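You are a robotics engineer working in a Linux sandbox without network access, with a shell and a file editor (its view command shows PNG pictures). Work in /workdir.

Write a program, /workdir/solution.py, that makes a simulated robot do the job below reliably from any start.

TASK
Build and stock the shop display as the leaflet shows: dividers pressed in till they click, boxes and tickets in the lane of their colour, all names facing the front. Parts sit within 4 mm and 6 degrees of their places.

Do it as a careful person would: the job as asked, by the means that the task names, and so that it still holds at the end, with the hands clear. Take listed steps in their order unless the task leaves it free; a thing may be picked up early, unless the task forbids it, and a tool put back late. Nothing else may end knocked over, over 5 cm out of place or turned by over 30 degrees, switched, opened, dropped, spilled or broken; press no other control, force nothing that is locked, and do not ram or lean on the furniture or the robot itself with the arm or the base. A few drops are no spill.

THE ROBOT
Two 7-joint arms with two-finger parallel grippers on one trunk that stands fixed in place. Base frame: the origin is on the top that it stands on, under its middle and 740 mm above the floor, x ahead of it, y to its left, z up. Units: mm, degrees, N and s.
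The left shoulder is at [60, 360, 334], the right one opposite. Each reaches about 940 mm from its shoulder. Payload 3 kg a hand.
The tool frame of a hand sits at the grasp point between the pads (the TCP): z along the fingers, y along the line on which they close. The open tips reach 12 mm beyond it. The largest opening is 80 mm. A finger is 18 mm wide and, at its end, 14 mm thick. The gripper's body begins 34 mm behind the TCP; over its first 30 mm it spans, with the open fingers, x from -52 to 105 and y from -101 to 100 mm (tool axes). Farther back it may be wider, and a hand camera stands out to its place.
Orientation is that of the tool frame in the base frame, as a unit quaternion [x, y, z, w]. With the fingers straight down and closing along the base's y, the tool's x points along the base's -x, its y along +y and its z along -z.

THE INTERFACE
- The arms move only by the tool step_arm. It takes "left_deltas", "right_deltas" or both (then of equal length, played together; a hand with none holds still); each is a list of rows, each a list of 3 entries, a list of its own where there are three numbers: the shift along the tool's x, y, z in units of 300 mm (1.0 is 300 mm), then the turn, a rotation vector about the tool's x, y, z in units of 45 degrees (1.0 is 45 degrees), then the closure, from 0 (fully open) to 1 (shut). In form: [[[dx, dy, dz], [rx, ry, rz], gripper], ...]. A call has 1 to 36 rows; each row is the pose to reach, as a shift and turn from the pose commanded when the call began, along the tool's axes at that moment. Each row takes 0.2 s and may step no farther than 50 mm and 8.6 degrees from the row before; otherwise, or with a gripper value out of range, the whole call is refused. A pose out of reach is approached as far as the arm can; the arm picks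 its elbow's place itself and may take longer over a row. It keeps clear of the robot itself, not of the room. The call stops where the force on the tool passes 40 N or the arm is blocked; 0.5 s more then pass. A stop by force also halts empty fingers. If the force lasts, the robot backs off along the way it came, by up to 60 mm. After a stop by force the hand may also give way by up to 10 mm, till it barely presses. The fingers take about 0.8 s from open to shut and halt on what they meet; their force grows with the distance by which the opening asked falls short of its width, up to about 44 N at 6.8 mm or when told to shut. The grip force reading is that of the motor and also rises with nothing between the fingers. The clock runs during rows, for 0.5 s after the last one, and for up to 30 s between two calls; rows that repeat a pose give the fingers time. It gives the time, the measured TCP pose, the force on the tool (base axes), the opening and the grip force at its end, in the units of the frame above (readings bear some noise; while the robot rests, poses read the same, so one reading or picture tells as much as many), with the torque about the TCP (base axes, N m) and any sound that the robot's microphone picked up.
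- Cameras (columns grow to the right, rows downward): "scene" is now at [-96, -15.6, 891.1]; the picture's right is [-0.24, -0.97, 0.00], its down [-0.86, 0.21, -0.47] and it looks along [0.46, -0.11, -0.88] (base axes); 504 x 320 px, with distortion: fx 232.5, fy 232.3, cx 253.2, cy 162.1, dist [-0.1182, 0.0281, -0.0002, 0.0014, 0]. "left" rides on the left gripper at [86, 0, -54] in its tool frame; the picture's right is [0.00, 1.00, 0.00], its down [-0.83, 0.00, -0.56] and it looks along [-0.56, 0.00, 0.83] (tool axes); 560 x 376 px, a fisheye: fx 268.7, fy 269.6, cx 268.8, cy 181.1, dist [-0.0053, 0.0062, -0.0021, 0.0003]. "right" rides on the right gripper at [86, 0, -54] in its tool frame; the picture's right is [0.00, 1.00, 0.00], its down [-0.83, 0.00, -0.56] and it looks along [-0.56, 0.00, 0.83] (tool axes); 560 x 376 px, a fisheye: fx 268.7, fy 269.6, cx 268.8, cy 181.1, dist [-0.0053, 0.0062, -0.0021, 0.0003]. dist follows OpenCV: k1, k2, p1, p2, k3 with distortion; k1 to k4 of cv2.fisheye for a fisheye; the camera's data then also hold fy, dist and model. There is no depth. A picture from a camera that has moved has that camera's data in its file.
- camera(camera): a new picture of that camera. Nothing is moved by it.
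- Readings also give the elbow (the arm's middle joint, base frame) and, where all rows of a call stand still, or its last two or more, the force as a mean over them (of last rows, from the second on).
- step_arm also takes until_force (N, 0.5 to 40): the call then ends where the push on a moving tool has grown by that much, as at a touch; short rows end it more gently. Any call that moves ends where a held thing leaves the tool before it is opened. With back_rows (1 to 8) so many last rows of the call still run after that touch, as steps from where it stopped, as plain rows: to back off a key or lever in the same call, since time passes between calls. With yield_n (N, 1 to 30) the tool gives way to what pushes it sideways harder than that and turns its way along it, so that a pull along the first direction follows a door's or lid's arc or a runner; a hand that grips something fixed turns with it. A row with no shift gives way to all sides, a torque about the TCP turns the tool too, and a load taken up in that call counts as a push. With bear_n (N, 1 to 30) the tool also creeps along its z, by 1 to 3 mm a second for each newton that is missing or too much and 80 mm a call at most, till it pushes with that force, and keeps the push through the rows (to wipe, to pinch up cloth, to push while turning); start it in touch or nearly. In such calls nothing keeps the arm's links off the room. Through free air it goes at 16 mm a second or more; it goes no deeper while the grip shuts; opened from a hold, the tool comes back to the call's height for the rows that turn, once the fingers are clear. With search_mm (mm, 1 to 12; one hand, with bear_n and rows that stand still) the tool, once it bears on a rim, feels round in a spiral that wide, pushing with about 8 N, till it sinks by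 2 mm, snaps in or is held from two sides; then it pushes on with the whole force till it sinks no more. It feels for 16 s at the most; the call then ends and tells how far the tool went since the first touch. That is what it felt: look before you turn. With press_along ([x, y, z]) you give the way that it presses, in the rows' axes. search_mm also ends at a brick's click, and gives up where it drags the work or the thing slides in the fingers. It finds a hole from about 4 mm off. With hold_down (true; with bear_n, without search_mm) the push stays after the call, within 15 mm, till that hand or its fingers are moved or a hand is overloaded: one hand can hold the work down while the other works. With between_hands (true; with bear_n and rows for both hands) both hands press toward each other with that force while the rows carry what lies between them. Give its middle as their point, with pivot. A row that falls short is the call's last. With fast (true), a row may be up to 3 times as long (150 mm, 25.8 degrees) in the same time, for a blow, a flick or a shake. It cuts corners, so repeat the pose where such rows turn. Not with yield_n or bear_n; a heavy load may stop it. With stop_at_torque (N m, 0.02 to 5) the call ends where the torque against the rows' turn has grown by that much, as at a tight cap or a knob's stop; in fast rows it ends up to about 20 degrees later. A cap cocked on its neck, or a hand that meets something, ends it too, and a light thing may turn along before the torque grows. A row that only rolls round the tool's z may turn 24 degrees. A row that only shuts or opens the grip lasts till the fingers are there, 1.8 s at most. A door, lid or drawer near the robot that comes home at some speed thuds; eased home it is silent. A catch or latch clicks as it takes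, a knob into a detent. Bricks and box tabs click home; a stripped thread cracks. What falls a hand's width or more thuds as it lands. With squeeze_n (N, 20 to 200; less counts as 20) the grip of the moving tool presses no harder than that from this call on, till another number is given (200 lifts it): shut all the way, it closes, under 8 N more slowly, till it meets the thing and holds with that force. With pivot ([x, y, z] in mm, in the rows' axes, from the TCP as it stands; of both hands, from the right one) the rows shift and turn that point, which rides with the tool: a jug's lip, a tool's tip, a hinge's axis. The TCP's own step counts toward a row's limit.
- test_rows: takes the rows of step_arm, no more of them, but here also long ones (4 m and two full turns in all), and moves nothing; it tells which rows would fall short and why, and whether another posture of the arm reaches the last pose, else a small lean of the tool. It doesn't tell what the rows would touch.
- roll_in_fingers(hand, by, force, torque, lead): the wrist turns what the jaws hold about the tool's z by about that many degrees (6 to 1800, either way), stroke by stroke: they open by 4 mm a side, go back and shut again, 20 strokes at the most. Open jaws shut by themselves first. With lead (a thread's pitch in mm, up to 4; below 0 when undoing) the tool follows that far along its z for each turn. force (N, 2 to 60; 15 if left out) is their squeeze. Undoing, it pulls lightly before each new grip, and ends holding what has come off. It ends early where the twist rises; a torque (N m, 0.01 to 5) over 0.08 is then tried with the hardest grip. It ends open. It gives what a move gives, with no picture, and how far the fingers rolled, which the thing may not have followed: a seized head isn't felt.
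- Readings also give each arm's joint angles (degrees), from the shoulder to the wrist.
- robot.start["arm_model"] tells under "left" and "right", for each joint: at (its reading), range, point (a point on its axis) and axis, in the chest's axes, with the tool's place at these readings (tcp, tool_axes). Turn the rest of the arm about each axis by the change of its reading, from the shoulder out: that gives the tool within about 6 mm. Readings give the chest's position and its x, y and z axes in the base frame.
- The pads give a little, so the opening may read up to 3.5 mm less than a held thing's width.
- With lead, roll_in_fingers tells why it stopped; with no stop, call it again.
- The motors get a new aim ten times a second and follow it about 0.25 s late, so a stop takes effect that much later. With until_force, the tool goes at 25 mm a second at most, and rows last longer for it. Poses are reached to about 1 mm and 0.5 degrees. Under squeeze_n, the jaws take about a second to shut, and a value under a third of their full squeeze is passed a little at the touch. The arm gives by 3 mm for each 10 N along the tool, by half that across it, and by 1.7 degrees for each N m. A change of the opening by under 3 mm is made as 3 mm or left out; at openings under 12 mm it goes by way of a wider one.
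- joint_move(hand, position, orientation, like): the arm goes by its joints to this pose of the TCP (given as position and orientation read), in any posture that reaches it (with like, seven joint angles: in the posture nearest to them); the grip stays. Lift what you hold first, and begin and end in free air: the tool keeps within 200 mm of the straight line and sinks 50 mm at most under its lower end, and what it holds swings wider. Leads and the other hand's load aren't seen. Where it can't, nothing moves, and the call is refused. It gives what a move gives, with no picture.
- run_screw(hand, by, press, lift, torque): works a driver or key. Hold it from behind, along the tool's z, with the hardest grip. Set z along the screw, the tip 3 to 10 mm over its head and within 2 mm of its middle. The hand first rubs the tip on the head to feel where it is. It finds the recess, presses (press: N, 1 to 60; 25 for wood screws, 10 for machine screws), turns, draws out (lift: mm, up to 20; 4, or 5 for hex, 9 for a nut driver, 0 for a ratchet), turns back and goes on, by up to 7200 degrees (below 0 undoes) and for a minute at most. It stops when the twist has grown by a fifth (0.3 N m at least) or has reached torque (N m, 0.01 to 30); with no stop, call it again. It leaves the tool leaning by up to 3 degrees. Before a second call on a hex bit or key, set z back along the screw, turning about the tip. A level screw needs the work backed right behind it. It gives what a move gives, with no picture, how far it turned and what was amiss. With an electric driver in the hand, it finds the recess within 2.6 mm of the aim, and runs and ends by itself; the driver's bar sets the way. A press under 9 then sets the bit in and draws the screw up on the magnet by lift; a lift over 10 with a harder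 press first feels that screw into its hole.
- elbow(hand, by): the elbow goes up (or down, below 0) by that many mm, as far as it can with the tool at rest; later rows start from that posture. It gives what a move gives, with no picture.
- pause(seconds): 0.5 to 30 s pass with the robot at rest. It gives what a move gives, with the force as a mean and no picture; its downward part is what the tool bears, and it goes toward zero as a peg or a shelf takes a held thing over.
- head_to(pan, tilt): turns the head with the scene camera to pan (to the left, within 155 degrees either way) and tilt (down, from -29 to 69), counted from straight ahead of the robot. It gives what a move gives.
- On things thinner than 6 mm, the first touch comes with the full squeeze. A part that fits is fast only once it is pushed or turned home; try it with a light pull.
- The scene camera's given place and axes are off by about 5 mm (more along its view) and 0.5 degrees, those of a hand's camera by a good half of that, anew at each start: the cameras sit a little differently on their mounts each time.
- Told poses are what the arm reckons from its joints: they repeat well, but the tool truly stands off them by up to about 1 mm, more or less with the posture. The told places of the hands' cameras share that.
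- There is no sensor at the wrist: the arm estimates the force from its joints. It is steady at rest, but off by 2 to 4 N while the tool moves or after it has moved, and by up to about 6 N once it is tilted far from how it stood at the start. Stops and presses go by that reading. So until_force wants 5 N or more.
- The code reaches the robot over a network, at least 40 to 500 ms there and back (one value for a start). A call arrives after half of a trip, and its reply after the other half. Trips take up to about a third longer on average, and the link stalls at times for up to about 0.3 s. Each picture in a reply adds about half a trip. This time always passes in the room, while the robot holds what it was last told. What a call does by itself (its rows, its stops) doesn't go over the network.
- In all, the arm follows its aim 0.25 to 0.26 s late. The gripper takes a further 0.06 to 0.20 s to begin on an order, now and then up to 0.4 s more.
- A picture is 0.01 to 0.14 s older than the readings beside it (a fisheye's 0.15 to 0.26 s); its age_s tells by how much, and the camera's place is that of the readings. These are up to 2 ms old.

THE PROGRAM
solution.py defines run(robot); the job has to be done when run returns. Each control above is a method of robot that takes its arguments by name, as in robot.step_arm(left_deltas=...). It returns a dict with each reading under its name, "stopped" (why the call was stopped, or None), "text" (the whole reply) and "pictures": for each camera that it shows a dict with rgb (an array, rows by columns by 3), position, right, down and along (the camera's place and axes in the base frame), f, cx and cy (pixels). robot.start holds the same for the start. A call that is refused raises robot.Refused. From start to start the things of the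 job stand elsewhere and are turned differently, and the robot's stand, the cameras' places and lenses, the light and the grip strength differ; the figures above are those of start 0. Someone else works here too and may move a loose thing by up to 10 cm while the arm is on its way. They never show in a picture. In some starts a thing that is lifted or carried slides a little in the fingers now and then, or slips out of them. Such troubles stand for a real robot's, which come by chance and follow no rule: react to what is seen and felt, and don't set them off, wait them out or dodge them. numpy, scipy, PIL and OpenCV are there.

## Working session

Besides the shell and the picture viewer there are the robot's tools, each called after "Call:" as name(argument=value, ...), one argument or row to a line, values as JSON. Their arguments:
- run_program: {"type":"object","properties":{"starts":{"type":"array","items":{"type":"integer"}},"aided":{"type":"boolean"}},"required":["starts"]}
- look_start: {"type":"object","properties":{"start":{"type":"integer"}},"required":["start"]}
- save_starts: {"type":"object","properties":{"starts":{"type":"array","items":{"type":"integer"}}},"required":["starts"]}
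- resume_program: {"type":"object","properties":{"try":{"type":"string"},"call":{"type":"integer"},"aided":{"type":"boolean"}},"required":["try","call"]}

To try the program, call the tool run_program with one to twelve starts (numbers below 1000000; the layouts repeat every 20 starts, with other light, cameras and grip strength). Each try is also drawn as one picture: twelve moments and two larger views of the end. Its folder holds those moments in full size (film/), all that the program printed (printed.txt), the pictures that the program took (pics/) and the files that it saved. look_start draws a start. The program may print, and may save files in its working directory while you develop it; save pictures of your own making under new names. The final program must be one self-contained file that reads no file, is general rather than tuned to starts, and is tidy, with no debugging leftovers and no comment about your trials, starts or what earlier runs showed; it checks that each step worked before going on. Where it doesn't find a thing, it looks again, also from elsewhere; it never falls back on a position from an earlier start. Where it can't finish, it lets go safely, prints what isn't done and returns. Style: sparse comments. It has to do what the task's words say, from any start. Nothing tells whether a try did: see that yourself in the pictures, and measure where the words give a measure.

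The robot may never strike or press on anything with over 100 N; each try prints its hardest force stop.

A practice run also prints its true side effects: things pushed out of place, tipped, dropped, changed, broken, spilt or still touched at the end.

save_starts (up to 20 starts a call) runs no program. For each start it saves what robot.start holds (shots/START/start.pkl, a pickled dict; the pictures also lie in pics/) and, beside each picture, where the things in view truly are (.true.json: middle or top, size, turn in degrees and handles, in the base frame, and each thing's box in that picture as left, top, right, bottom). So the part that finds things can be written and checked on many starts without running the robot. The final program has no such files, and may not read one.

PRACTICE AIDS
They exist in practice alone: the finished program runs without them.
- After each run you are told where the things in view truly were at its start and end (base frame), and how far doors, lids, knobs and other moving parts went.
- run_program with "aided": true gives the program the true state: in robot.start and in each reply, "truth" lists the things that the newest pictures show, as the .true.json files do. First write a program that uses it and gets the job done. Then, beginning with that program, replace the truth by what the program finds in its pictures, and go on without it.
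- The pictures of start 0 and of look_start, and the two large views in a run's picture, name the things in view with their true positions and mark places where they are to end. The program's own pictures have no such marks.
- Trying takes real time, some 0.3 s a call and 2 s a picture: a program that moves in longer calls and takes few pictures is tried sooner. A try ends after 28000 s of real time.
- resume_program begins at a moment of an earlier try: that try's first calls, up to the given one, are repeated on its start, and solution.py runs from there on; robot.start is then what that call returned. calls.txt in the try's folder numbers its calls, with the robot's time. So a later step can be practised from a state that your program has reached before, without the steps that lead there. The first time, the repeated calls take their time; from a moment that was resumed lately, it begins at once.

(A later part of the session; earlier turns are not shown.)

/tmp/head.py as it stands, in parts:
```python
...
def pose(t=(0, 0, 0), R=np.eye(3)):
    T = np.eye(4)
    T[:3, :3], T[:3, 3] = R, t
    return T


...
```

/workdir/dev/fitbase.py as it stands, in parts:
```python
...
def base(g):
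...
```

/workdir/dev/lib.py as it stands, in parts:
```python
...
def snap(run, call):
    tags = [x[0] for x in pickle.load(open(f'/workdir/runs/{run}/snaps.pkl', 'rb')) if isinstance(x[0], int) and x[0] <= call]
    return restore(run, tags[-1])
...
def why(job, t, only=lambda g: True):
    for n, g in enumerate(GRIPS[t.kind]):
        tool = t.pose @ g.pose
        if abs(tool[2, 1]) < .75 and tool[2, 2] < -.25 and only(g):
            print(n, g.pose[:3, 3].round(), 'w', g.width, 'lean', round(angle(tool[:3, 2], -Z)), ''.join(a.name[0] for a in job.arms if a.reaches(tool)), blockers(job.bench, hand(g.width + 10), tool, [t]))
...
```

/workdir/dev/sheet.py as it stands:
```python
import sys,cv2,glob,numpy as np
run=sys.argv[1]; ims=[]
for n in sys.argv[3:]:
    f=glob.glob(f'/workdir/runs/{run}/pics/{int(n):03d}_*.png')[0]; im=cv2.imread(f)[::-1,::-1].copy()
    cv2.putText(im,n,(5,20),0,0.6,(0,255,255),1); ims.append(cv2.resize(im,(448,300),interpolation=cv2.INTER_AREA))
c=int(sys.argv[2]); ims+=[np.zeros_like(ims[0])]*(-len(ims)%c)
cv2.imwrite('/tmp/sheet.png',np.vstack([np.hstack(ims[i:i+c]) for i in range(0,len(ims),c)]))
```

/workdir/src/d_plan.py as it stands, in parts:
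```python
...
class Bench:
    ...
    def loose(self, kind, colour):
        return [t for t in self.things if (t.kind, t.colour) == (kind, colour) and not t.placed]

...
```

```bash
cd /workdir && cat src/b_vision.py | head -c 29500
```

```text
class Thing:
    def __init__(self, kind, T, colour=None, shape=None):
        self.kind, self.shape, self.pose = kind, shape or SHAPES[kind], T
        self.colour = colour or kind
        self.quality = self.seen = self.evidence = self.inside = self.plain = 0.0
        self.placed = self.handled = self.studied = False

    def at(self, T):
        return Thing(self.kind, T, self.colour, self.shape)

    @property
    def middle(self):
        return carry(self.pose, self.shape.middle)

    @property
    def upright(self):
        return self.pose[2, 2] > 0.985

    @property
    def flat(self):
        return np.abs(self.pose[2, :3]).max() > 0.9995

    @property
    def heights(self):
        z = carry(self.pose, self.shape.at)[:, 2]
        return z.min(), z.max()

    def distance(self, points):
        return self.shape.distance(carry(inv(self.pose), points))

    def sits_at(self, T):
        return (np.linalg.norm(self.middle - self.at(T).middle) < (4.5 if self.kind == 'ticket' else 3.5)
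                and np.linalg.norm(rotvec(self.pose @ inv(T))) < 5)

    def __str__(self):
        return self.kind if self.colour == self.kind else f'{self.colour} {self.kind}'


# ---------------------------------------------------------------- pictures

def ramp(x, lo, hi):
    return np.clip((x - lo) / (hi - lo), 0, 1)


def sample(image, uv):
    flat = np.ascontiguousarray(uv, np.float32).reshape(-1, 2)
    padded = np.resize(flat, (len(flat) // 1024 + 1, 1024, 2))
    out = cv2.remap(image, padded, None, cv2.INTER_LINEAR)
    return out.reshape(-1, *image.shape[2:])[:len(flat)].reshape(uv.shape[:-1] + image.shape[2:])


# The lanes' colours against grey: red over green and blue over green.
TINTS = {'teal': (-1, 0), 'orange': (0.6, -0.8), 'purple': (0.5, 0.85)}


class View:
    def __init__(self, picture, arm=None):
        self.arm, self.rgb = arm, picture['rgb']
        axes = np.array([picture['right'], picture['down'], picture['along']]).T
        self.told = pose(picture['position'], Rotation.from_matrix(axes).as_matrix())
        self.focal = np.array([picture['f'], picture['fy']])
        self.centre = np.array([picture['cx'], picture['cy']])
        self.dist, self.fisheye = picture['dist'], picture['model'] == 'fisheye'
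        soft = cv2.GaussianBlur(self.rgb.astype(np.float32), (0, 0), 0.7)
        self.tone = np.log(soft + 40)
        r, g, b = np.log(soft + 4).transpose(2, 0, 1)
        self.hue = np.dstack([r - g, b - g, (r + g + b) / 3])
        self.open = np.pad(np.ones(np.subtract(r.shape, 10), np.float32), 5)
        self.maps = {}
        if arm:
            rows, columns = np.indices(r.shape)
            palm = [block(-19, 20, y, y + 20, -64, -33) for y in range(-100, 100, 20)]
            self.open *= np.hypot(columns - self.centre[0], rows - self.centre[1]) < 280
            self.open *= 1 - self.cover(palm + fingers(arm.opening, 1.0), arm.tool, 2)

    def camera(self):
        return self.told @ self.arm.mount_error if self.arm else self.told

    def lens(self, p):
        k = self.dist
        r = np.hypot(p[..., 0], p[..., 1]) + 1e-9
        if self.fisheye:
            t = np.minimum(np.arctan2(r, p[..., 2]), 1.6)
            bent = t * np.polyval([k[3], k[2], k[1], k[0], 1], t * t)
        else:
            t = r / np.maximum(p[..., 2], 1)
            bent = t * np.polyval([k[4], k[1], k[0], 1], t * t)
        return p[..., :2] * (bent / r)[..., None] * self.focal + self.centre

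    def project(self, points):
        return self.lens(carry(inv(self.camera()), points))

    def cover(self, prisms, T, grow):
        mask = np.zeros(self.open.shape, np.uint8)
        t = np.linspace(0, 1, 9)[:, None, None]
        for p in prisms:
            a, b = p.corners[np.array(p.edges)[:, :2].T]
            uv = self.project(carry(T, (a + t * (b - a)).reshape(-1, 3)))
            cv2.fillConvexPoly(mask, cv2.convexHull(np.round(uv).astype(np.int32)), 1)
        return cv2.dilate(mask, np.ones((2 * grow + 1,) * 2, np.uint8))

    def shows(self, points, others):
        seen = sample(self.open, self.project(points)) > 0.99
        for thing in others:
            back = inv(thing.pose)
            seen &= ~thing.shape.hides(carry(back, self.camera()[:3, 3]), carry(back, points))
        return seen

    def wood(self):
        if self.arm and self.arm.wood is not None:
            return self.arm.wood
        return np.median(self.hue[self.open > 0, :2], 0) + (0.18, -0.3)

    def likeness(self, colour):
        """How much each pixel looks like that colour, judged against the board's wood."""
        if colour not in self.maps:
            u, v = (self.hue[..., :2] - self.wood()).transpose(2, 0, 1)
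            light = self.hue[..., 2]
            if colour == 'wood':
                like = ramp(-np.hypot(u, v), -0.16, -0.1)
            elif colour == 'header':
                like = ramp(u, 0.3, 0.6) * ramp(v, 0.1, 0.25)
            elif colour == 'teal':
                like = ramp(-u, 0.42, 0.6)
            elif colour == 'orange':
                like = ramp(u - v, 0.25, 0.45) * ramp(-v, 0.05, 0.2)
            elif colour == 'purple':
                like = ramp(v + 0.5 * u, 0.45, 0.62) * ramp(v - u, 0.25, 0.4)
            elif colour == 'panel':
                like = ramp(u + 0.4 * v, 0.02, 0.1) * ramp(v, 0.13, 0.22) * ramp(u - v, -0.5, -0.38)
            else:
                around = cv2.morphologyEx(light, cv2.MORPH_CLOSE, np.ones((35, 35), np.uint8))
                dull = ramp(-np.hypot(u + 0.15, v - 0.3), -0.5, -0.35)
                if colour == 'rail':
                    grey = ramp(-np.hypot(u + 0.2, v - 0.37), -0.16, -0.09) * ramp(u + v, 0.07, 0.13)
                    like = np.maximum(grey, ramp(around - light, 0.3, 0.7) * dull)
                else:
                    like = (ramp(v - 0.5 * u, 0.09, 0.18) * ramp(-np.abs(u + 0.45 * v), -0.13, -0.07)
                            * ramp(light - around, -0.9, -0.6) * dull)
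            self.maps[colour] = like.astype(np.float32)
        return self.maps[colour]

    def ink(self, colour, uv, seen):
        """How far the print hides a part's own colour at these pixels."""
        if colour == 'panel':
            return sample(self.likeness('header'), uv)
        tint = sample(self.hue, uv)[:, :2] - self.wood() - (-0.2, 0.37)
        depth = tint @ unit(np.array(TINTS[colour]))
        return 1 - ramp(depth / max(np.percentile(depth[seen], 85), 0.4), 0.25, 0.85)

    def votes(self, colour, others):
        """For or against a part of that colour at each pixel; neither where a known thing accounts for it."""
        like = np.maximum(self.likeness(colour), self.likeness('header') * (colour == 'panel'))
        like = cv2.morphologyEx(like, cv2.MORPH_CLOSE, np.ones((9, 9), np.uint8))
        if colour in LANES:
            like = np.maximum(like, binary_fill_holes(like > 0.5) & (like <= 0.5))
        pro, con = like * self.open, (1 - like) * self.open
        for thing in others:
            con *= 1 - self.cover(thing.shape.prisms, thing.pose, 1)
            if thing.kind == 'base':
                lanes = {c: self.cover(lane(y), thing.pose, 2) for c, y in LANES.items()}
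                plate = self.cover(BASE.prisms, thing.pose, 2) > sum(lanes.values()) * (colour == 'divider')
                pro *= 1 - lanes.get(colour, plate | (self.cover([LABEL], thing.pose, 3) > 0))
            elif colour not in LANES or colour == thing.colour:
                pro *= 1 - self.cover(thing.shape.prisms, thing.pose, 2)
        return cv2.GaussianBlur(pro - con, (0, 0), 1.5)


class Edges:
    """The edges of a thing that a view should show, and the picture's profile across them."""

    def __init__(self, view, thing, others, reach):
        shape, T = thing.shape, thing.pose
        eye = carry(inv(T), view.camera()[:3, 3])
        facing = ((eye - shape.at) * shape.faces).sum(-1) > 0
        clipped = thing.kind == 'ticket' and abs(T[2, 0]) < 0.3 and thing.heights[0] < BOARD + 5
        k = np.flatnonzero(facing.any(0) & (carry(T, shape.at)[:, 2] > (BOARD + 13 if clipped else -np.inf)))
        k = k[view.shows(carry(T, shape.at[k]), [thing] + others)]
        self.view, self.at = view, shape.at[k]
        self.outline = (shape.convex & ~facing.all(0))[k]
        self.uv = view.project(carry(T, self.at))
        along = view.project(carry(T, self.at + shape.along[k])) - self.uv
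        self.length = np.linalg.norm(along, axis=1)
        along = unit(along)
        out = view.project(carry(T, self.at + 0.3 * shape.faces[:, k].sum(0))) - self.uv
        self.normal = along[:, ::-1] * (-1, 1)
        self.normal *= np.where((self.normal * out).sum(1) < 0, -1, 1)[:, None]
        self.steps = np.arange(-reach, reach + 0.1, 0.5)
        self.across = self.uv[:, None] + self.steps[:, None] * self.normal[:, None]
        strip = sum(sample(view.tone, self.across + s * along[:, None]) for s in (-1.5, 0, 1.5)) / 3
        self.strength = np.linalg.norm(np.gradient(strip, 0.5, axis=1), axis=2) * sample(view.open, self.across)

    def response(self, colour):
        response = self.strength / (self.strength + 0.08)
        if colour != 'base':
            like = self.view.likeness(colour)
            step = 1.5 * self.normal[:, None]
            leaving = sample(like, self.across - step) - sample(like, self.across + step)
            response = response + 0.7 * self.outline[:, None] * leaving
        return response

    def nearest(self, within):
        """The offset of the strongest edge nearby, and its weight."""
        s = self.strength
        peak = (s[:, 1:-1] >= s[:, 2:]) & (s[:, 1:-1] > s[:, :-2])
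        score = peak * s[:, 1:-1] * np.exp(-0.5 * (self.steps[1:-1] / (0.6 * within)) ** 2)
        j, i = score.argmax(1) + 1, np.arange(len(s))
        a, b, c = s[i, j - 1], s[i, j], s[i, j + 1]
        offset = self.steps[j] + np.clip(0.25 * (a - c) / (a - 2 * b + c - 1e-9), -0.5, 0.5)
        return offset, peak.any(1) * ramp(b, 0.02, 0.12) * np.minimum(self.length, 1)

    def rates(self, T, moves, camera=False):
        """Pixels that each edge shifts by, for each small move of the thing or the camera."""
        back = inv(self.view.camera())
        return np.array([((self.view.lens(carry(inv(M) @ back @ T if camera else back @ T @ M, self.at))
                           - self.uv) * self.normal).sum(1) for M in moves]).T


def best_offset(rates, response):
    rng = np.random.default_rng(0)
    best, rows = np.zeros((1, rates.shape[1])), np.arange(len(rates))
    for scale, blur in ((1.0, 4.0), (0.4, 2.5), (0.15, 1.2), (0.06, 0.7)):
        x = np.r_[best, best[rng.integers(len(best), size=1000)] + scale * rng.normal(size=(1000, best.shape[1]))]
        column = np.clip(np.round(2 * x @ rates.T).astype(int) + response.shape[1] // 2, 0, response.shape[1] - 1)
        score = gaussian_filter1d(response, blur, axis=1)[rows, column].mean(1) - 0.003 * (x ** 2).sum(1)
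        best = x[np.argsort(-score)[:12]]
    return best[0]


def fit(thing, views, others, freedom, searches=1, calibrate=None):
    """Moves a copy of the thing onto the edges in the views. Each row of freedom is a likely twist."""
    freedom = np.diag(freedom) if np.ndim(freedom) == 1 else freedom
    thing = thing.at(thing.pose)
    moves = [twist(0.1 * row) for row in freedom]
    mounting = np.diag([3, 3, 3, 0.4, 0.4, 0.4])
    drift = np.zeros(len(moves) + (6 if calibrate else 0))
    for within in [None] * searches + [2.5, 1.8, 1.3, 1.3]:
        edges = [Edges(view, thing, others, 3 if within else 28) for view in views]
        edges = [e for e in edges if len(e.at)]
        if sum(len(e.at) for e in edges) < 12:
            return thing
        rates = 10 * np.concatenate([e.rates(thing.pose, moves) for e in edges])
        if calibrate:
            rates = np.c_[rates, 10 * np.concatenate(
                [e.rates(thing.pose, [twist(0.1 * row) for row in mounting], True) for e in edges])]
        if within:
            offset, weight = np.concatenate([e.nearest(within) for e in edges], axis=1)
            x = np.zeros(len(drift))
            for _ in range(6):
                w = weight / (1 + ((offset - rates @ x) / (0.5 * within)) ** 2) ** 2
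                x = np.linalg.solve(rates.T @ (rates * w[:, None]) + np.eye(len(x)), rates.T @ (w * offset) - drift)
        else:
            every = len(rates) // 700 + 1
            x = best_offset(rates[::every], np.concatenate([e.response(thing.colour) for e in edges])[::every])
        drift += x
        thing.pose = thing.pose @ twist(x[:len(moves)] @ freedom)
        if calibrate:
            calibrate.mount_error = calibrate.mount_error @ twist(x[len(moves):] @ mounting)
    length = np.concatenate([np.minimum(e.length, 1) for e in edges])
    outline = length * np.concatenate([e.outline for e in edges])
    miss = offset - rates @ x
    # Each view may be off by a pixel or so as a whole.
    for e, k in zip(edges, np.split(np.arange(len(miss)), np.cumsum([len(e.at) for e in edges]))):
        pull = e.normal.T * weight[k] / (1 + miss[k] ** 2 / 2)
        miss[k] -= e.normal @ np.linalg.solve(pull @ e.normal + 2 * np.eye(2), pull @ miss[k]) * (len(edges) > 1)
    hit = (np.abs(miss) < 1.0) * ramp(weight / (length + 1e-9), 0, 0.3)
    thing.seen = outline.sum()
    thing.quality = hit @ outline / (thing.seen + 5)
    thing.evidence = (hit - 0.4) @ length
    if thing.kind != 'base':
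        inside = np.concatenate([sample(e.view.likeness(thing.colour), e.uv - 2 * e.normal) for e in edges])
        thing.inside = inside @ outline / (thing.seen + 1e-9)
        thing.quality *= ramp(thing.inside, 0, 0.45)
    return thing


def standing(kind, colour, views, others, lo, hi, count):
    """Upright poses on the board where the views agree on the thing's colour, and not around it."""
    shape, cell = SHAPES[kind], 2.0
    levels = shape.hi[2] * np.array([0.3, 0.6, 0.9])
    xs, ys = (np.arange(lo[k], hi[k], cell) for k in (0, 1))
    points = grid(xs, ys, BOARD + levels)
    votes, counts = 0, 0
    for view in views:
        free = view.open.copy()
        for thing in others:
            free *= 1 - view.cover(thing.shape.prisms, thing.pose, 1)
        both = sample(np.dstack([free * (2 * view.likeness(colour) - 1), free]), view.project(points))
        votes, counts = votes + both[:, 0], counts + both[:, 1]
    votes = (votes / (counts + 0.7)).reshape(len(xs), len(ys), -1).astype(np.float32)
    rest = pose(-shape.middle * (1, 1, 0))
    half = int(np.linalg.norm((shape.hi - shape.lo)[:2]) / 2 / cell) + 6
    span = cell * np.arange(-half, half + 1)
    gap = shape.distance(carry(inv(rest), grid(span, span, levels))).reshape(len(span), len(span), -1)
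    inner, rim = ramp(-gap, -1, 0.5), (gap > 4) & (gap < 10)
    kernel = (inner / inner.sum() - 0.6 * rim / rim.sum()).astype(np.float32)
    yaws = np.arange(0, 360 if kind == 'divider' else 180, 180 // (half + 4))
    scores = []
    for yaw in yaws:
        turned = cv2.warpAffine(kernel, cv2.getRotationMatrix2D((half, half), int(yaw), 1), kernel.shape[:2])
        turned = turned.reshape(kernel.shape)
        scores.append(sum(cv2.filter2D(votes[..., k], -1, turned[..., k], borderType=cv2.BORDER_REPLICATE)
                          for k in range(len(levels))))
    best, turn = np.max(scores, 0), yaws[np.argmax(scores, 0)]
    found = []
    while len(found) < count and best.max() > 0.28:
        i, j = np.unravel_index(best.argmax(), best.shape)
        found.append(Thing(kind, pose((xs[i], ys[j], BOARD), rot(Z * turn[i, j])) @ rest, colour))
        cv2.circle(best, (int(j), int(i)), 10, -1, -1)
    return found


def skin(shape, step):
    """Points on the faces of a shape's bounds, with normals as long as the area that each stands for."""
    size = shape.hi - shape.lo
    points, normals = [], []
    for (k, axis), sign in product(enumerate((X, Y, Z)), (-1, 1)):
        cells = np.where(axis, 1, np.ceil(size / step))
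        at = shape.lo + (grid(*map(np.arange, cells)) + 0.5) * size / cells
        at = at[shape.distance(at) < 3] + sign * axis * size / 2
        points += list(at - shape.middle)
        normals += [sign * axis * size.prod() / size[k] / cells.prod()] * len(at)
    return np.array(points), np.array(normals)


def tumbled(kind, colour, views, others, furniture, lo, hi, count):
    """Poses, any way up, in which the thing's outline covers most of its colour and little else."""
    shape, rng = SHAPES[kind], np.random.default_rng(0)
    at, normals = skin(shape, np.sqrt((shape.hi - shape.lo) @ np.roll(shape.hi - shape.lo, 1) / 45))
    maps = [view.votes(colour, others) for view in views]

    def score(turns, middles):
        R = turns.as_matrix().transpose(0, 2, 1)
        points = at @ R + middles[:, None]
        over = (np.abs(carry(inv(others[0].pose), points)[..., :2]) < SHAPES['board'].hi[:2]).all(-1)
        rise = np.maximum((BOARD * over - points[..., 2]).max(1), 0)
        middles[:, 2] += rise
        points[..., 2] += rise[:, None]
        return sum((np.maximum((unit(view.camera()[:3, 3] - points) * (normals @ R)).sum(-1), 0)
                    * sample(votes, view.project(points))).sum(1) for view, votes in zip(views, maps))

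    seeds = grid(np.arange(lo[0], hi[0], 5), np.arange(lo[1], hi[1], 5), np.arange(3, 100, 7))
    agreed = np.mean([sample(cv2.blur(votes, (9, 9)), view.project(seeds)) for view, votes in zip(views, maps)], 0)
    remote = seeds[:, 2] + np.linalg.norm(seeds[:, :2] - (lo + hi)[:2] / 2, axis=1)
    seeds, agreed = seeds[agreed > 0.2], (agreed / (1 + remote / 400))[agreed > 0.2]
    agreed[np.any([thing.distance(seeds) < 0 for thing in others + furniture], 0)] = 0
    found = []
    while len(found) < count and agreed.max(initial=0) > 0.12:
        seed = seeds[agreed.argmax()]
        turns = Rotation.from_quat(rng.normal(size=(3000, 4)))
        turns = Rotation.concatenate([turns[:1500], Rotation.from_rotvec(rng.uniform(0, 7, (1500, 1)) * Z)
                                      * Rotation.create_group('O')[rng.integers(24, size=1500)]])
        middles = seed + rng.normal(size=(3000, 3)) * (0.35 * shape.radius, 0.35 * shape.radius, 5)
        for keep, scale in ((80, 1), (50, 0.8), (30, 0.6), (20, 0.4), (10, 0.25), (5, 0.15)):
            best = np.resize(np.argsort(-score(turns, middles))[:keep], 1000)
            noise = scale * rng.normal(size=(2, 1000, 3)) * (np.arange(1000) >= keep)[:, None]
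            turns = Rotation.from_rotvec(8 / shape.radius * noise[0]) * turns[best]
            middles = middles[best] + 5 * noise[1]
        k = score(turns, middles).argmax()
        found.append(Thing(kind, pose(middles[k], turns[k].as_matrix()) @ pose(-shape.middle), colour))
        agreed[(found[-1].distance(seeds) < 10) | (np.linalg.norm(seeds - seed, axis=1) < 25)] = 0
    return found


STANDING = {'box': [4, 4, 0.7, 0.5, 0.5, 8], 'ticket': [3, 3, 0.5, 0.3, 0.5, 6], 'divider': [4, 3, 0.7, 2, 0.3, 3],
            'rail': [3, 5, 0.7, 0.3, 1, 2], 'panel': [4, 5, 0.7, 0.3, 3, 2]}
# What is printed on the parts: how much of each patch is inked, and where it lies.
PRINT = {'box': [(1.0, block(-14, -12, -19.5, 19.5, 23.8, 50.2)), (0.35, block(-14, -12, -18, 18, 57, 63.5)),
                 (0.9, block(12, 14, -18.5, 18.5, 4.5, 27)), (0.15, block(12, 14, -19, 19, 33, 66)),
                 (0.35, block(-2.2, 2.2, -19, 19, 71, 73))]
         + [(0.8, block(-14, -12, y - 2.5, y + 2.5, 11.4, 16.4)) for y in (-13.8, -4.6, 4.6, 13.8)],
         'ticket': [(1.0, block(-2, -1, -16, 16, 21, 34.5)), (0.3, block(-2, -1, -14, 14, 13.5, 19))],
         'panel': [(1.0, block(-3, -1, -91, 91, 112, 152))]}


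def twists_about(point, axes, sizes):
    """Shifts along and turns about three axes through a point."""
    rows = np.diag(np.asarray(sizes, float)).reshape(6, 2, 3) @ axes.T
    rows[:, 0] -= np.cross(np.radians(rows[:, 1]), point)
    return rows.reshape(6, 6)


def looseness(thing):
    """The twists by which a thing at rest may be off its supposed pose."""
    if thing.upright:
        return np.diag(STANDING[thing.kind])
    sizes = [4, 4, 0.7, 0.5, 0.5, 5] if thing.flat else [4, 4, 3, 4, 4, 5]
    return twists_about(thing.shape.middle, thing.pose[:3, :3].T, sizes)


def flips(thing):
    return [thing.pose @ twist(np.r_[0, 0, 0, v], thing.shape.middle) for v in (0 * Z, 180 * X, 180 * Z, 180 * Y)]


def laid_flat(thing, broad=False):
    """The thing as it would rest on its lowest face, or on a broad one, on the board or the table."""
    axes = thing.pose[:3, :3].T[[np.argmin(thing.shape.hi - thing.shape.lo)] if broad else ...]
    up = max(np.r_[axes, -axes], key=lambda axis: axis[2])
    thing = thing.at(twist(np.r_[0, 0, 0, unit(np.cross(up, Z)) * angle(up, Z)], thing.middle) @ thing.pose)
    low = thing.heights[0]
    return thing.at(shifted(thing.pose, Z * (BOARD * (low > BOARD / 2) - low)))


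def printed(kind, points):
    return sum(level * (Shape([patch]).distance(points) < 0) for level, patch in PRINT[kind])


def face_shift(ticket, view):
    """How far the view shows a ticket's printed face from where it should be; None if it shows none."""
    around = grid([-1.5], np.arange(-30, 31), np.arange(0, 52))
    ink = view.ink(ticket.colour, view.project(carry(ticket.pose, around)), around[:, 0] < 0)
    wanted = np.maximum(printed('ticket', around), np.abs(around[:, 1]) > 20)
    ink, wanted = (values.reshape(61, 52).astype(np.float32) for values in (ink, wanted))
    match = cv2.matchTemplate(ink, cv2.GaussianBlur(wanted[7:54, 8:38], (0, 0), 1.2), cv2.TM_CCOEFF_NORMED)
    y, z = np.unravel_index(match.argmax(), match.shape)
    return (0, y - 7, z - 8) if match.max() > 0.58 else None


def read_print(thing, views, others):
    """Turns a symmetric thing the way its print shows; also tells how plain that is, from 0 to 1."""
    shape, step = thing.shape, thing.shape.radius / 40
    at, normals = skin(shape, step)
    inner = ((np.abs(at) < shape.hi - shape.middle - 2) | (normals != 0)).all(1)
    at, normals = carry(thing.pose, at[inner] + shape.middle), unit(normals[inner]) @ thing.pose[:3, :3].T
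    weight, ink = 1e-9, 0
    for view in views:
        sight = view.camera()[:3, 3] - at
        w = (ramp((unit(sight) * normals).sum(1), 0.15, 0.6) * ramp(step / np.linalg.norm(sight, axis=1), 0.001, 0.006)
             * view.shows(at, others) * (at[:, 2] > BOARD + 13 * thing.upright))
        if w.any():
            weight, ink = weight + w, ink + w * view.ink(thing.colour, view.project(at), w > 0)
    poses = flips(thing)
    if thing.kind == 'ticket':
        poses += flips(thing.at(thing.pose @ twist(np.r_[0, 0, 0, 90 * X], shape.middle)))
    prints = np.array([printed(thing.kind, carry(inv(T), at)) for T in poses])
    misfit = (np.minimum(weight, 1) * (prints - ink / weight) ** 2).sum(1) - 25 * np.array([T[2, 2] for T in poses])
    best = misfit.argmin()
    difference = (np.minimum(weight, 1) * (prints - prints[best]) ** 2).sum(1)
    rivals = [k for k, T in enumerate(poses) if k != best and (T[2, 2] > 0.9 or poses[best][2, 2] < 0.9)]
    thing.pose = poses[best]
    return ((misfit - misfit[best]) / (difference + 60))[rivals].min()


def settle(guess, views, others):
    """Fits a thing from a rough pose, whichever way round; plain tells how sure that is."""
    kind, handled = guess.kind, guess.handled
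    if guess.upright and abs(guess.pose[2, 3] - BOARD) < 7:
        guess = laid_flat(guess)
    ways = [guess.pose] if kind in PRINT else flips(guess)[::2 if guess.upright else 1]
    fits = [fit(Thing(kind, T, guess.colour), views, others, looseness(guess), 2) for T in ways]
    if kind == 'rail' and guess.upright:
        framed = (fit(Thing(kind, T, shape=FRAMED_RAIL), views, others, looseness(guess), 2) for T in ways)
        fits = [b if b.evidence > a.evidence and abs(skew(b.pose, others[0].pose)) < 2 else a
                for a, b in zip(fits, framed)]
    best, *rest = sorted(fits, key=lambda t: -t.evidence)
    if kind == 'ticket' and guess.upright and handled:
        leaning = max((fit(best.at(best.pose @ twist(np.r_[0, 0, 0, lean * Y], 25 * Z)), views, others, looseness(best))
                       for lean in (8, -8)), key=lambda t: t.evidence)
        best = leaning if leaning.evidence > 1.15 * best.evidence else best
    flat = laid_flat(best)
    on_edge = kind == 'ticket' and np.abs(best.pose[2, 1:3]).max() > 0.96
    if (not guess.upright and np.linalg.norm(flat.middle - best.middle) < 5
            and (on_edge or np.abs(best.pose[2, :3]).max() > 0.99)):
        flat = fit(flat, views, others, looseness(flat) / 2)
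        best = flat if on_edge or flat.evidence > 0.85 * best.evidence else best
    if rest:
        best.plain = (best.evidence - rest[0].evidence) / max(best.evidence, 60) * (best.evidence > 0)
    return best


def refit(thing, goal, views, others):
    """The fit at the goal, or a clearly better one above it, where a part would be that has not gone in."""
    starts = (thing.at(shifted(goal, Z * rise)) for rise in (0, 7, 14, 21))
    seated, *proud = (fit(start, views, others, looseness(start) / 2) for start in starts)
    best = max(proud, key=lambda t: t.evidence)
    return best if thing.kind != 'divider' and best.evidence > 1.25 * seated.evidence + 15 else seated


def sift(found, others, furniture, count):
    """The best fits that rest on something, are clear of other things, and are no pictures on the leaflet."""
    kept = []
    for thing in sorted(found, key=lambda t: -t.quality - 0.12 * t.upright):
        edges = carry(thing.pose, thing.shape.at)
        core = (edges + thing.middle) / 2
        if (thing.quality > (0.4 if thing.kind == 'ticket' and thing.upright else 0.5)
                and (edges[:, 2].min() < BOARD + 20 or any(other.distance(edges).min() < 8 for other in others))
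                and all((other.distance(core) < 0).mean() < 0.05 for other in others + kept)
                and all(np.median(other.distance(core)) > 9 for other in furniture)):
            kept.append(thing)
    return kept[:count]


def detect(kind, colour, views, others, furniture, lo, hi, count):
    found = [settle(guess, views, others) for guess in standing(kind, colour, views, others, lo, hi, count + 3)]
    sure = [thing for thing in sift(found, others, furniture, count) if thing.quality > 0.75]
    if len(sure) < count:
        found += [settle(guess, views, others + sure)
                  for guess in tumbled(kind, colour, views, others + sure, furniture, lo, hi, count - len(sure) + 3)]
    return sift(found, others, furniture, count)


def spot_base(view):
    """The base's rough pose, from its three coloured lanes."""
    places = grid(np.arange(150, 600, 4), np.arange(-350, 350, 4), [BOARD])
    best = (0.6, None)
    for yaw in range(-45, 46, 5):
        R = rot(Z * yaw)
        shares = []
        for colour, lane in LANES.items():
            tops = np.array([(x, lane + y, 21 if x < -6 else 44) for x in (-35, -20, 5, 20, 35) for y in (-18, 0, 18)])
            shares.append(sample(view.likeness(colour), view.project(places[:, None] + tops @ R.T)).mean(1))
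        score = np.mean(shares, 0) * (np.min(shares, 0) > 0.4) - abs(yaw) / 1000
        if score.max() > best[0]:
            best = score.max(), pose(places[score > score.max() - 0.03].mean(0), R)
    return best[1]
```

```bash
cd /workdir && cat > /tmp/a2.py <<'P'
import sys; sys.path.insert(0,'/workdir/dev')
from lib import *
job=snap('050_start247',617)
t=job.bench.loose('ticket','purple')[0]
print(t.pose.round(2), job.bench.base.pose[:3,3])
why(job,t)
P
python /tmp/a2.py; ls runs/050_start247/pics | tail -16 | tr '\n' ' '; python dev/sheet.py 050_start247 3 $(ls runs/050_start247/pics/*.png | tail -9 | head -3 | sed 's/.*pics.//; s/_.*//')
```

```text
[[ -0.02  -1.    -0.01 293.29]
 [  0.87  -0.01  -0.49 -38.92]
 [  0.49  -0.02   0.87   9.99]
 [  0.     0.     0.     1.  ]] [ 304.08 -139.21    8.91]
0 [ 0.  0. 34.] w 40 lean 30 r ['base:-15', 'teal box:-17', 'teal box:-15', 'orange box:-17', 'orange box:-18', 'purple box:-1', 'purple box:-15', 'teal ticket:-4', 'panel:-1', 'divider:-2', 'divider:-10', 'divider:-6', 'rail:-6']
1 [ 0.  0. 34.] w 40 lean 30 l ['base:-9', 'teal box:-17', 'teal box:-15', 'orange box:-19', 'orange box:-18', 'teal ticket:-4', 'panel:-1', 'divider:-17', 'divider:-6', 'rail:-6']
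2 [ 0.  0. 34.] w 40 lean 15 r ['base:-6', 'teal box:-16', 'teal box:-16', 'orange box:-16', 'orange box:-3', 'purple box:-1', 'purple box:-9', 'teal ticket:-3', 'panel:-5', 'divider:-11', 'divider:-12', 'rail:-6']
3 [ 0.  0. 34.] w 40 lean 15 l ['base:-6', 'teal box:-18', 'teal box:-16', 'orange box:-10', 'orange box:-9', 'teal ticket:-3', 'panel:-5', 'divider:-8', 'divider:-12', 'rail:-6']
4 [ 0.  0. 34.] w 40 lean 45 r ['board:-2', 'base:-16', 'teal box:-19', 'teal box:-19', 'orange box:-19', 'orange box:-29', 'purple box:-26', 'purple box:-12', 'teal ticket:-10', 'orange ticket:2', 'panel:-1', 'divider:-11', 'divider:-16', 'divider:-6', 'rail:-5', 'table:-5']
5 [ 0.  0. 34.] w 40 lean 45 l ['base:-19', 'teal box:-19', 'teal box:-19', 'orange box:-19', 'orange box:-29', 'purple box:-26', 'purple box:-10', 'teal ticket:-10', 'orange ticket:2', 'panel:-1', 'divider:-11', 'divider:-1', 'divider:-6', 'rail:-5']
6 [ 0.  0. 34.] w 40 lean 1 r ['base:-5', 'teal box:-15', 'teal box:-19', 'orange box:-17', 'orange box:-1', 'teal ticket:-1', 'panel:-18', 'divider:-13', 'rail:-5']
7 [ 0.  0. 34.] w 40 lean 1 l ['base:-5', 'teal box:-19', 'teal box:-19', 'teal ticket:-1', 'panel:-18', 'divider:2', 'divider:-13', 'rail:-5']
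8 [ 0.  0. 34.] w 40 lean 60 r ['board:-4', 'base:-16', 'teal box:-19', 'teal box:-12', 'orange box:-26', 'orange box:-29', 'purple box:-30', 'purple box:-40', 'teal ticket:-16', 'orange ticket:-10', 'panel:-1', 'divider:-3', 'divider:-12', 'divider:-19', 'divider:-6', 'rail:-11', 'table:-32']
9 [ 0.  0. 34.] w 40 lean 60 l ['base:-16', 'teal box:-10', 'teal box:-12', 'orange box:-26', 'orange box:-29', 'purple box:-30', 'purple box:-40', 'teal ticket:-16', 'orange ticket:-10', 'panel:-1', 'divider:-3', 'divider:-12', 'divider:-19', 'divider:-6', 'rail:-11']
10 [ 0.  0. 34.] w 40 lean 15 r ['base:-7', 'teal box:-6', 'teal box:-6', 'orange box:-0', 'orange box:0', 'teal ticket:-2', 'panel:-16', 'divider:-10', 'rail:-6']
11 [ 0.  0. 34.] w 40 lean 15 l ['base:-7', 'teal box:-16', 'teal box:-9', 'teal ticket:-2', 'panel:-16', 'divider:-10', 'rail:-6']
12 [ 0.  0. 34.] w 40 lean 75 lr ['board:-4', 'base:-32', 'teal box:-18', 'teal box:-16', 'orange box:-21', 'orange box:-21', 'purple box:-30', 'purple box:-48', 'teal ticket:-15', 'orange ticket:-19', 'panel:-2', 'divider:-36', 'divider:-11', 'divider:-22', 'divider:-6', 'rail:-19', 'table:-53']
13 [ 0.  0. 34.] w 40 lean 75 l ['board:-4', 'base:-32', 'teal box:-12', 'teal box:-16', 'orange box:-21', 'orange box:-21', 'purple box:-30', 'purple box:-48', 'teal ticket:-15', 'orange ticket:-19', 'panel:-2', 'divider:-36', 'divider:-12', 'divider:-22', 'divider:-6', 'rail:-19', 'table:-3']
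14 [ 0.  0. 34.] w 40 lean 30 r ['base:-9', 'teal box:0', 'teal box:1', 'orange box:2', 'teal ticket:-3', 'panel:-7', 'divider:-6', 'rail:-6']
15 [ 0.  0. 34.] w 40 lean 30 l ['base:-9', 'teal box:-11', 'teal box:-9', 'teal ticket:-3', 'panel:-7', 'divider:-6', 'rail:-6']
18 [ 0.  0. 34.] w 40 lean 22 r ['base:-8', 'teal box:-2', 'teal box:-2', 'orange box:0', 'teal ticket:-3', 'panel:-11', 'divider:-6', 'rail:-6']
19 [ 0.  0. 34.] w 40 lean 22 l ['base:-8', 'teal box:-15', 'teal box:-9', 'teal ticket:-3', 'panel:-11', 'divider:-6', 'rail:-6']
22 [7. 0. 8.] w 40 lean 60 r ['board:-3', 'base:-6', 'rail:-2', 'table:-9']
23 [7. 0. 8.] w 40 lean 60 l ['board:-4', 'base:-6', 'rail:-2', 'table:-52']
26 [ 6.  0. 11.] w 40 lean 38 r ['board:-1', 'base:-6', 'teal box:-1', 'teal box:1', 'divider:2', 'rail:-3']
27 [ 6.  0. 11.] w 40 lean 38 l ['board:-3', 'base:-6', 'divider:2', 'rail:-3', 'table:-10']
34 [ 5.  0. 13.] w 40 lean 15 r ['board:1', 'base:-6', 'teal box:-13', 'teal box:-0', 'orange box:-11', 'orange box:-0', 'panel:-4', 'divider:2', 'rail:-4']
35 [ 5.  0. 13.] w 40 lean 15 l ['board:1', 'base:-6', 'teal box:-17', 'teal box:-9', 'panel:-4', 'divider:-6', 'rail:-4']
36 [-5.  0. 13.] w 40 lean 75 lr ['board:-4', 'base:-44', 'teal box:-16', 'teal box:-9', 'orange box:-25', 'orange box:-26', 'purple box:-31', 'purple box:-47', 'teal ticket:-14', 'orange ticket:-14', 'panel:-9', 'divider:-44', 'divider:-12', 'divider:-31', 'divider:-4', 'rail:-19', 'table:-74']
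37 [-5.  0. 13.] w 40 lean 75 l ['board:-4', 'base:-44', 'teal box:-16', 'teal box:-7', 'orange box:-25', 'orange box:-26', 'purple box:-31', 'purple box:-47', 'teal ticket:-14', 'orange ticket:-14', 'panel:-9', 'divider:-44', 'divider:-11', 'divider:-31', 'divider:-4', 'rail:-19', 'table:-24']
46 [ 8.  0. 31.] w 40 lean 60 r ['base:-2', 'teal box:1', 'teal ticket:2', 'divider:-4', 'rail:-6']
47 [ 8.  0. 31.] w 40 lean 60 l ['board:-3', 'base:-2', 'teal box:1', 'teal ticket:2', 'divider:-4', 'rail:-6', 'table:-32']
50 [ 7.  0. 34.] w 40 lean 38 r ['base:-3', 'teal box:0', 'teal box:1', 'teal ticket:1', 'panel:0', 'divider:-5', 'rail:-6']
51 [ 7.  0. 34.] w 40 lean 38 l ['board:2', 'base:-3', 'teal box:0', 'teal box:-5', 'teal ticket:1', 'panel:0', 'divider:-5', 'rail:-6']
58 [ 6.  0. 37.] w 40 lean 15 r ['base:-3', 'teal box:-3', 'teal box:-2', 'orange box:0', 'teal ticket:1', 'panel:-13', 'divider:-6', 'rail:-4']
59 [ 6.  0. 37.] w 40 lean 15 l ['base:-3', 'teal box:-12', 'teal box:-9', 'teal ticket:1', 'panel:-13', 'divider:-6', 'rail:-4']
60 [-6.  0. 37.] w 40 lean 75 lr ['board:-3', 'base:-33', 'teal box:-19', 'teal box:-16', 'orange box:-16', 'orange box:-19', 'purple box:-30', 'purple box:-47', 'teal ticket:-15', 'orange ticket:-19', 'panel:-2', 'divider:-38', 'divider:-16', 'divider:-16', 'divider:-6', 'rail:-19', 'table:-54']
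61 [-6.  0. 37.] w 40 lean 75 l ['board:-4', 'base:-33', 'teal box:-16', 'teal box:-16', 'orange box:-15', 'orange box:-19', 'purple box:-30', 'purple box:-47', 'teal ticket:-15', 'orange ticket:-19', 'panel:-2', 'divider:-38', 'divider:-16', 'divider:-16', 'divider:-6', 'rail:-19', 'table:-4']
62 [ 8.  0. 19.] w 40 lean 60 r ['board:-4', 'base:-5', 'divider:-0', 'rail:-5', 'table:1']
63 [ 8.  0. 19.] w 40 lean 60 l ['board:-4', 'base:-5', 'divider:-0', 'rail:-5', 'table:-42']
66 [ 7.  0. 22.] w 40 lean 38 r ['base:-6', 'teal box:1', 'divider:-2', 'rail:-6']
67 [ 7.  0. 22.] w 40 lean 38 l ['board:-3', 'base:-6', 'teal box:0', 'teal box:1', 'divider:-2', 'rail:-6', 'table:-0']
74 [ 6.  0. 25.] w 40 lean 15 r ['base:-7', 'teal box:-5', 'teal box:0', 'orange box:-3', 'orange box:0', 'panel:-8', 'divider:-2', 'rail:-6']
75 [ 6.  0. 25.] w 40 lean 15 l ['base:-7', 'teal box:-19', 'teal box:-9', 'panel:-8', 'divider:-2', 'rail:-6']
76 [-6.  0. 25.] w 40 lean 75 lr ['board:-4', 'base:-41', 'teal box:-18', 'teal box:-11', 'orange box:-21', 'orange box:-20', 'purple box:-31', 'purple box:-47', 'teal ticket:-15', 'orange ticket:-18', 'panel:-10', 'divider:-44', 'divider:-12', 'divider:-24', 'divider:-5', 'rail:-19', 'table:-64']
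77 [-6.  0. 25.] w 40 lean 75 l ['board:-2', 'base:-41', 'teal box:-13', 'teal box:-11', 'orange box:-21', 'orange box:-20', 'purple box:-31', 'purple box:-47', 'teal ticket:-15', 'orange ticket:-18', 'panel:-10', 'divider:-44', 'divider:-11', 'divider:-24', 'divider:-5', 'rail:-19', 'table:-14']
118 [ 0.  0. 37.] w 3 lean 30 lr ['base:-17', 'teal box:-16', 'teal box:-9', 'orange box:-19', 'orange box:-16', 'purple box:-10', 'purple box:-19', 'panel:-1', 'divider:-16', 'divider:-19', 'divider:-2', 'rail:2']
119 [ 0.  0. 37.] w 3 lean 30 l ['base:-17', 'teal box:-16', 'teal box:-12', 'orange box:-19', 'orange box:-16', 'purple box:-10', 'purple box:-19', 'teal ticket:1', 'panel:-1', 'divider:-16', 'divider:-19', 'divider:-2', 'rail:2']
120 [ 0. -7. 36.] w 3 lean 36 lr ['board:1', 'base:-18', 'teal box:-5', 'teal box:-19', 'orange box:-2', 'orange box:-20', 'purple box:-15', 'purple box:2', 'panel:-40', 'divider:-14', 'divider:-15', 'divider:-11']
121 [ 0. -7. 36.] w 3 lean 36 l ['board:1', 'base:-18', 'teal box:-16', 'teal box:-19', 'orange box:-6', 'orange box:-20', 'purple box:-15', 'purple box:2', 'panel:-40', 'divider:-14', 'divider:-15', 'divider:-11']
122 [ 0.  7. 36.] w 3 lean 37 l ['board:0', 'base:-12', 'teal box:-18', 'teal box:-11', 'orange box:-16', 'orange box:-2', 'purple box:-16', 'teal ticket:-13', 'orange ticket:-13', 'divider:-16', 'divider:-12', 'divider:-2', 'rail:-16']
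123 [ 0.  7. 36.] w 3 lean 37 lr ['board:0', 'base:-12', 'teal box:-16', 'teal box:-14', 'orange box:-16', 'orange box:-8', 'purple box:-16', 'teal ticket:-13', 'orange ticket:-13', 'panel:-1', 'divider:-16', 'divider:-12', 'divider:-2', 'rail:-16']
128 [  0. -17.  26.] w 3 lean 70 lr ['furniture:-19', 'board:-4', 'base:-16', 'teal box:1', 'teal box:-17', 'orange box:-8', 'panel:-14', 'divider:-16', 'divider:1', 'divider:-16', 'table:-25']
129 [  0. -17.  26.] w 3 lean 70 lr ['furniture:-19', 'board:-4', 'base:-16', 'teal box:1', 'teal box:-13', 'panel:-14', 'divider:-16', 'divider:1', 'divider:-16', 'table:-47']
130 [ 0. 17. 26.] w 3 lean 72  ['pole:-12', 'board:-4', 'base:-11', 'teal box:-4', 'teal ticket:-6', 'orange ticket:0', 'divider:-3', 'divider:-3', 'rail:-7', 'table:-50']
131 [ 0. 17. 26.] w 3 lean 72 lr ['pole:-12', 'board:-4', 'base:-11', 'teal box:-4', 'teal ticket:-6', 'orange ticket:0', 'divider:-3', 'divider:-3', 'rail:-7', 'table:-26']
136 [  0. -13.  32.] w 3 lean 51 lr ['board:-3', 'base:-16', 'teal box:-2', 'teal box:-16', 'orange box:3', 'orange box:-12', 'purple box:1', 'panel:-15', 'divider:-16', 'divider:-15', 'divider:-16', 'table:-6']
137 [  0. -13.  32.] w 3 lean 51 l ['board:-4', 'base:-16', 'teal box:-2', 'teal box:-16', 'orange box:-12', 'purple box:1', 'panel:-15', 'divider:-16', 'divider:-15', 'divider:-16', 'table:-8']
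138 [ 0. 13. 32.] w 3 lean 53  ['board:-7', 'base:-14', 'teal box:-15', 'orange box:-6', 'teal ticket:-12', 'orange ticket:-12', 'divider:-13', 'divider:-7', 'divider:-2', 'rail:-15', 'table:-12']
139 [ 0. 13. 32.] w 3 lean 53 lr ['board:-3', 'base:-14', 'teal box:-11', 'teal box:-5', 'orange box:-6', 'orange box:-8', 'teal ticket:-12', 'orange ticket:-12', 'divider:-13', 'divider:-7', 'divider:-2', 'rail:-15', 'table:-8']
156 [12.  0. 19.] w 40 lean 60 r ['board:-4', 'base:-1', 'rail:-2']
157 [12.  0. 19.] w 40 lean 60 l ['board:-3', 'base:-1', 'rail:-2', 'table:-40']
158 [12.  0. 11.] w 40 lean 60 r ['board:-4', 'base:-0', 'rail:1', 'table:-3']
159 [12.  0. 11.] w 40 lean 60 l ['board:-4', 'base:-0', 'rail:1', 'table:-47']
162 [-4.  0. 44.] w 40 lean 44 r ['board:-4', 'base:-16', 'teal box:-12', 'teal box:-15', 'orange box:-19', 'orange box:-28', 'purple box:-25', 'purple box:-18', 'teal ticket:-6', 'panel:-1', 'divider:-10', 'divider:-11', 'divider:-6', 'rail:-3']
163 [-4.  0. 44.] w 40 lean 44 l ['base:-16', 'teal box:-12', 'teal box:-15', 'orange box:-19', 'orange box:-28', 'purple box:-25', 'purple box:-10', 'teal ticket:-6', 'panel:-1', 'divider:-10', 'divider:0', 'divider:-6', 'rail:-3']
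164 [-6.  0. 43.] w 40 lean 50 r ['board:-3', 'base:-17', 'teal box:-14', 'teal box:-14', 'orange box:-19', 'orange box:-28', 'purple box:-29', 'purple box:-21', 'teal ticket:-9', 'orange ticket:1', 'panel:-1', 'divider:-13', 'divider:-16', 'divider:-6', 'rail:-2', 'table:-9']
165 [-6.  0. 43.] w 40 lean 50 l ['base:-18', 'teal box:-14', 'teal box:-14', 'orange box:-19', 'orange box:-28', 'purple box:-29', 'purple box:-21', 'teal ticket:-9', 'orange ticket:1', 'panel:-1', 'divider:-13', 'divider:-6', 'divider:-6', 'rail:-2']
166 [-7.  0. 42.] w 40 lean 60 lr ['board:-4', 'base:-15', 'teal box:-18', 'teal box:-16', 'orange box:-15', 'orange box:-27', 'purple box:-30', 'purple box:-37', 'teal ticket:-11', 'orange ticket:-10', 'panel:-1', 'divider:-4', 'divider:-16', 'divider:-10', 'divider:-6', 'rail:-9', 'table:-28']
167 [-7.  0. 42.] w 40 lean 60 l ['base:-15', 'teal box:-16', 'teal box:-16', 'orange box:-15', 'orange box:-27', 'purple box:-30', 'purple box:-37', 'teal ticket:-11', 'orange ticket:-10', 'panel:-1', 'divider:-4', 'divider:-16', 'divider:-10', 'divider:-6', 'rail:-9']
168 [-5.  0. 44.] w 40 lean 38 r ['base:-15', 'teal box:-11', 'teal box:-19', 'orange box:-18', 'orange box:-22', 'purple box:-13', 'purple box:-15', 'teal ticket:-6', 'panel:-1', 'divider:-8', 'divider:-11', 'divider:-6', 'rail:-2']
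169 [-5.  0. 44.] w 40 lean 38 l ['base:-10', 'teal box:-10', 'teal box:-19', 'orange box:-18', 'orange box:-22', 'purple box:-13', 'purple box:1', 'teal ticket:-6', 'panel:-1', 'divider:-9', 'divider:-6', 'rail:-2']
671_left.json 671_left.png 674_left.json 674_left.png 681_left.json 681_left.png 684_left.json 684_left.png 687_left.json 687_left.png 694_left.json 694_left.png 697_left.json 697_left.png 700_left.json 700_left.png 
```

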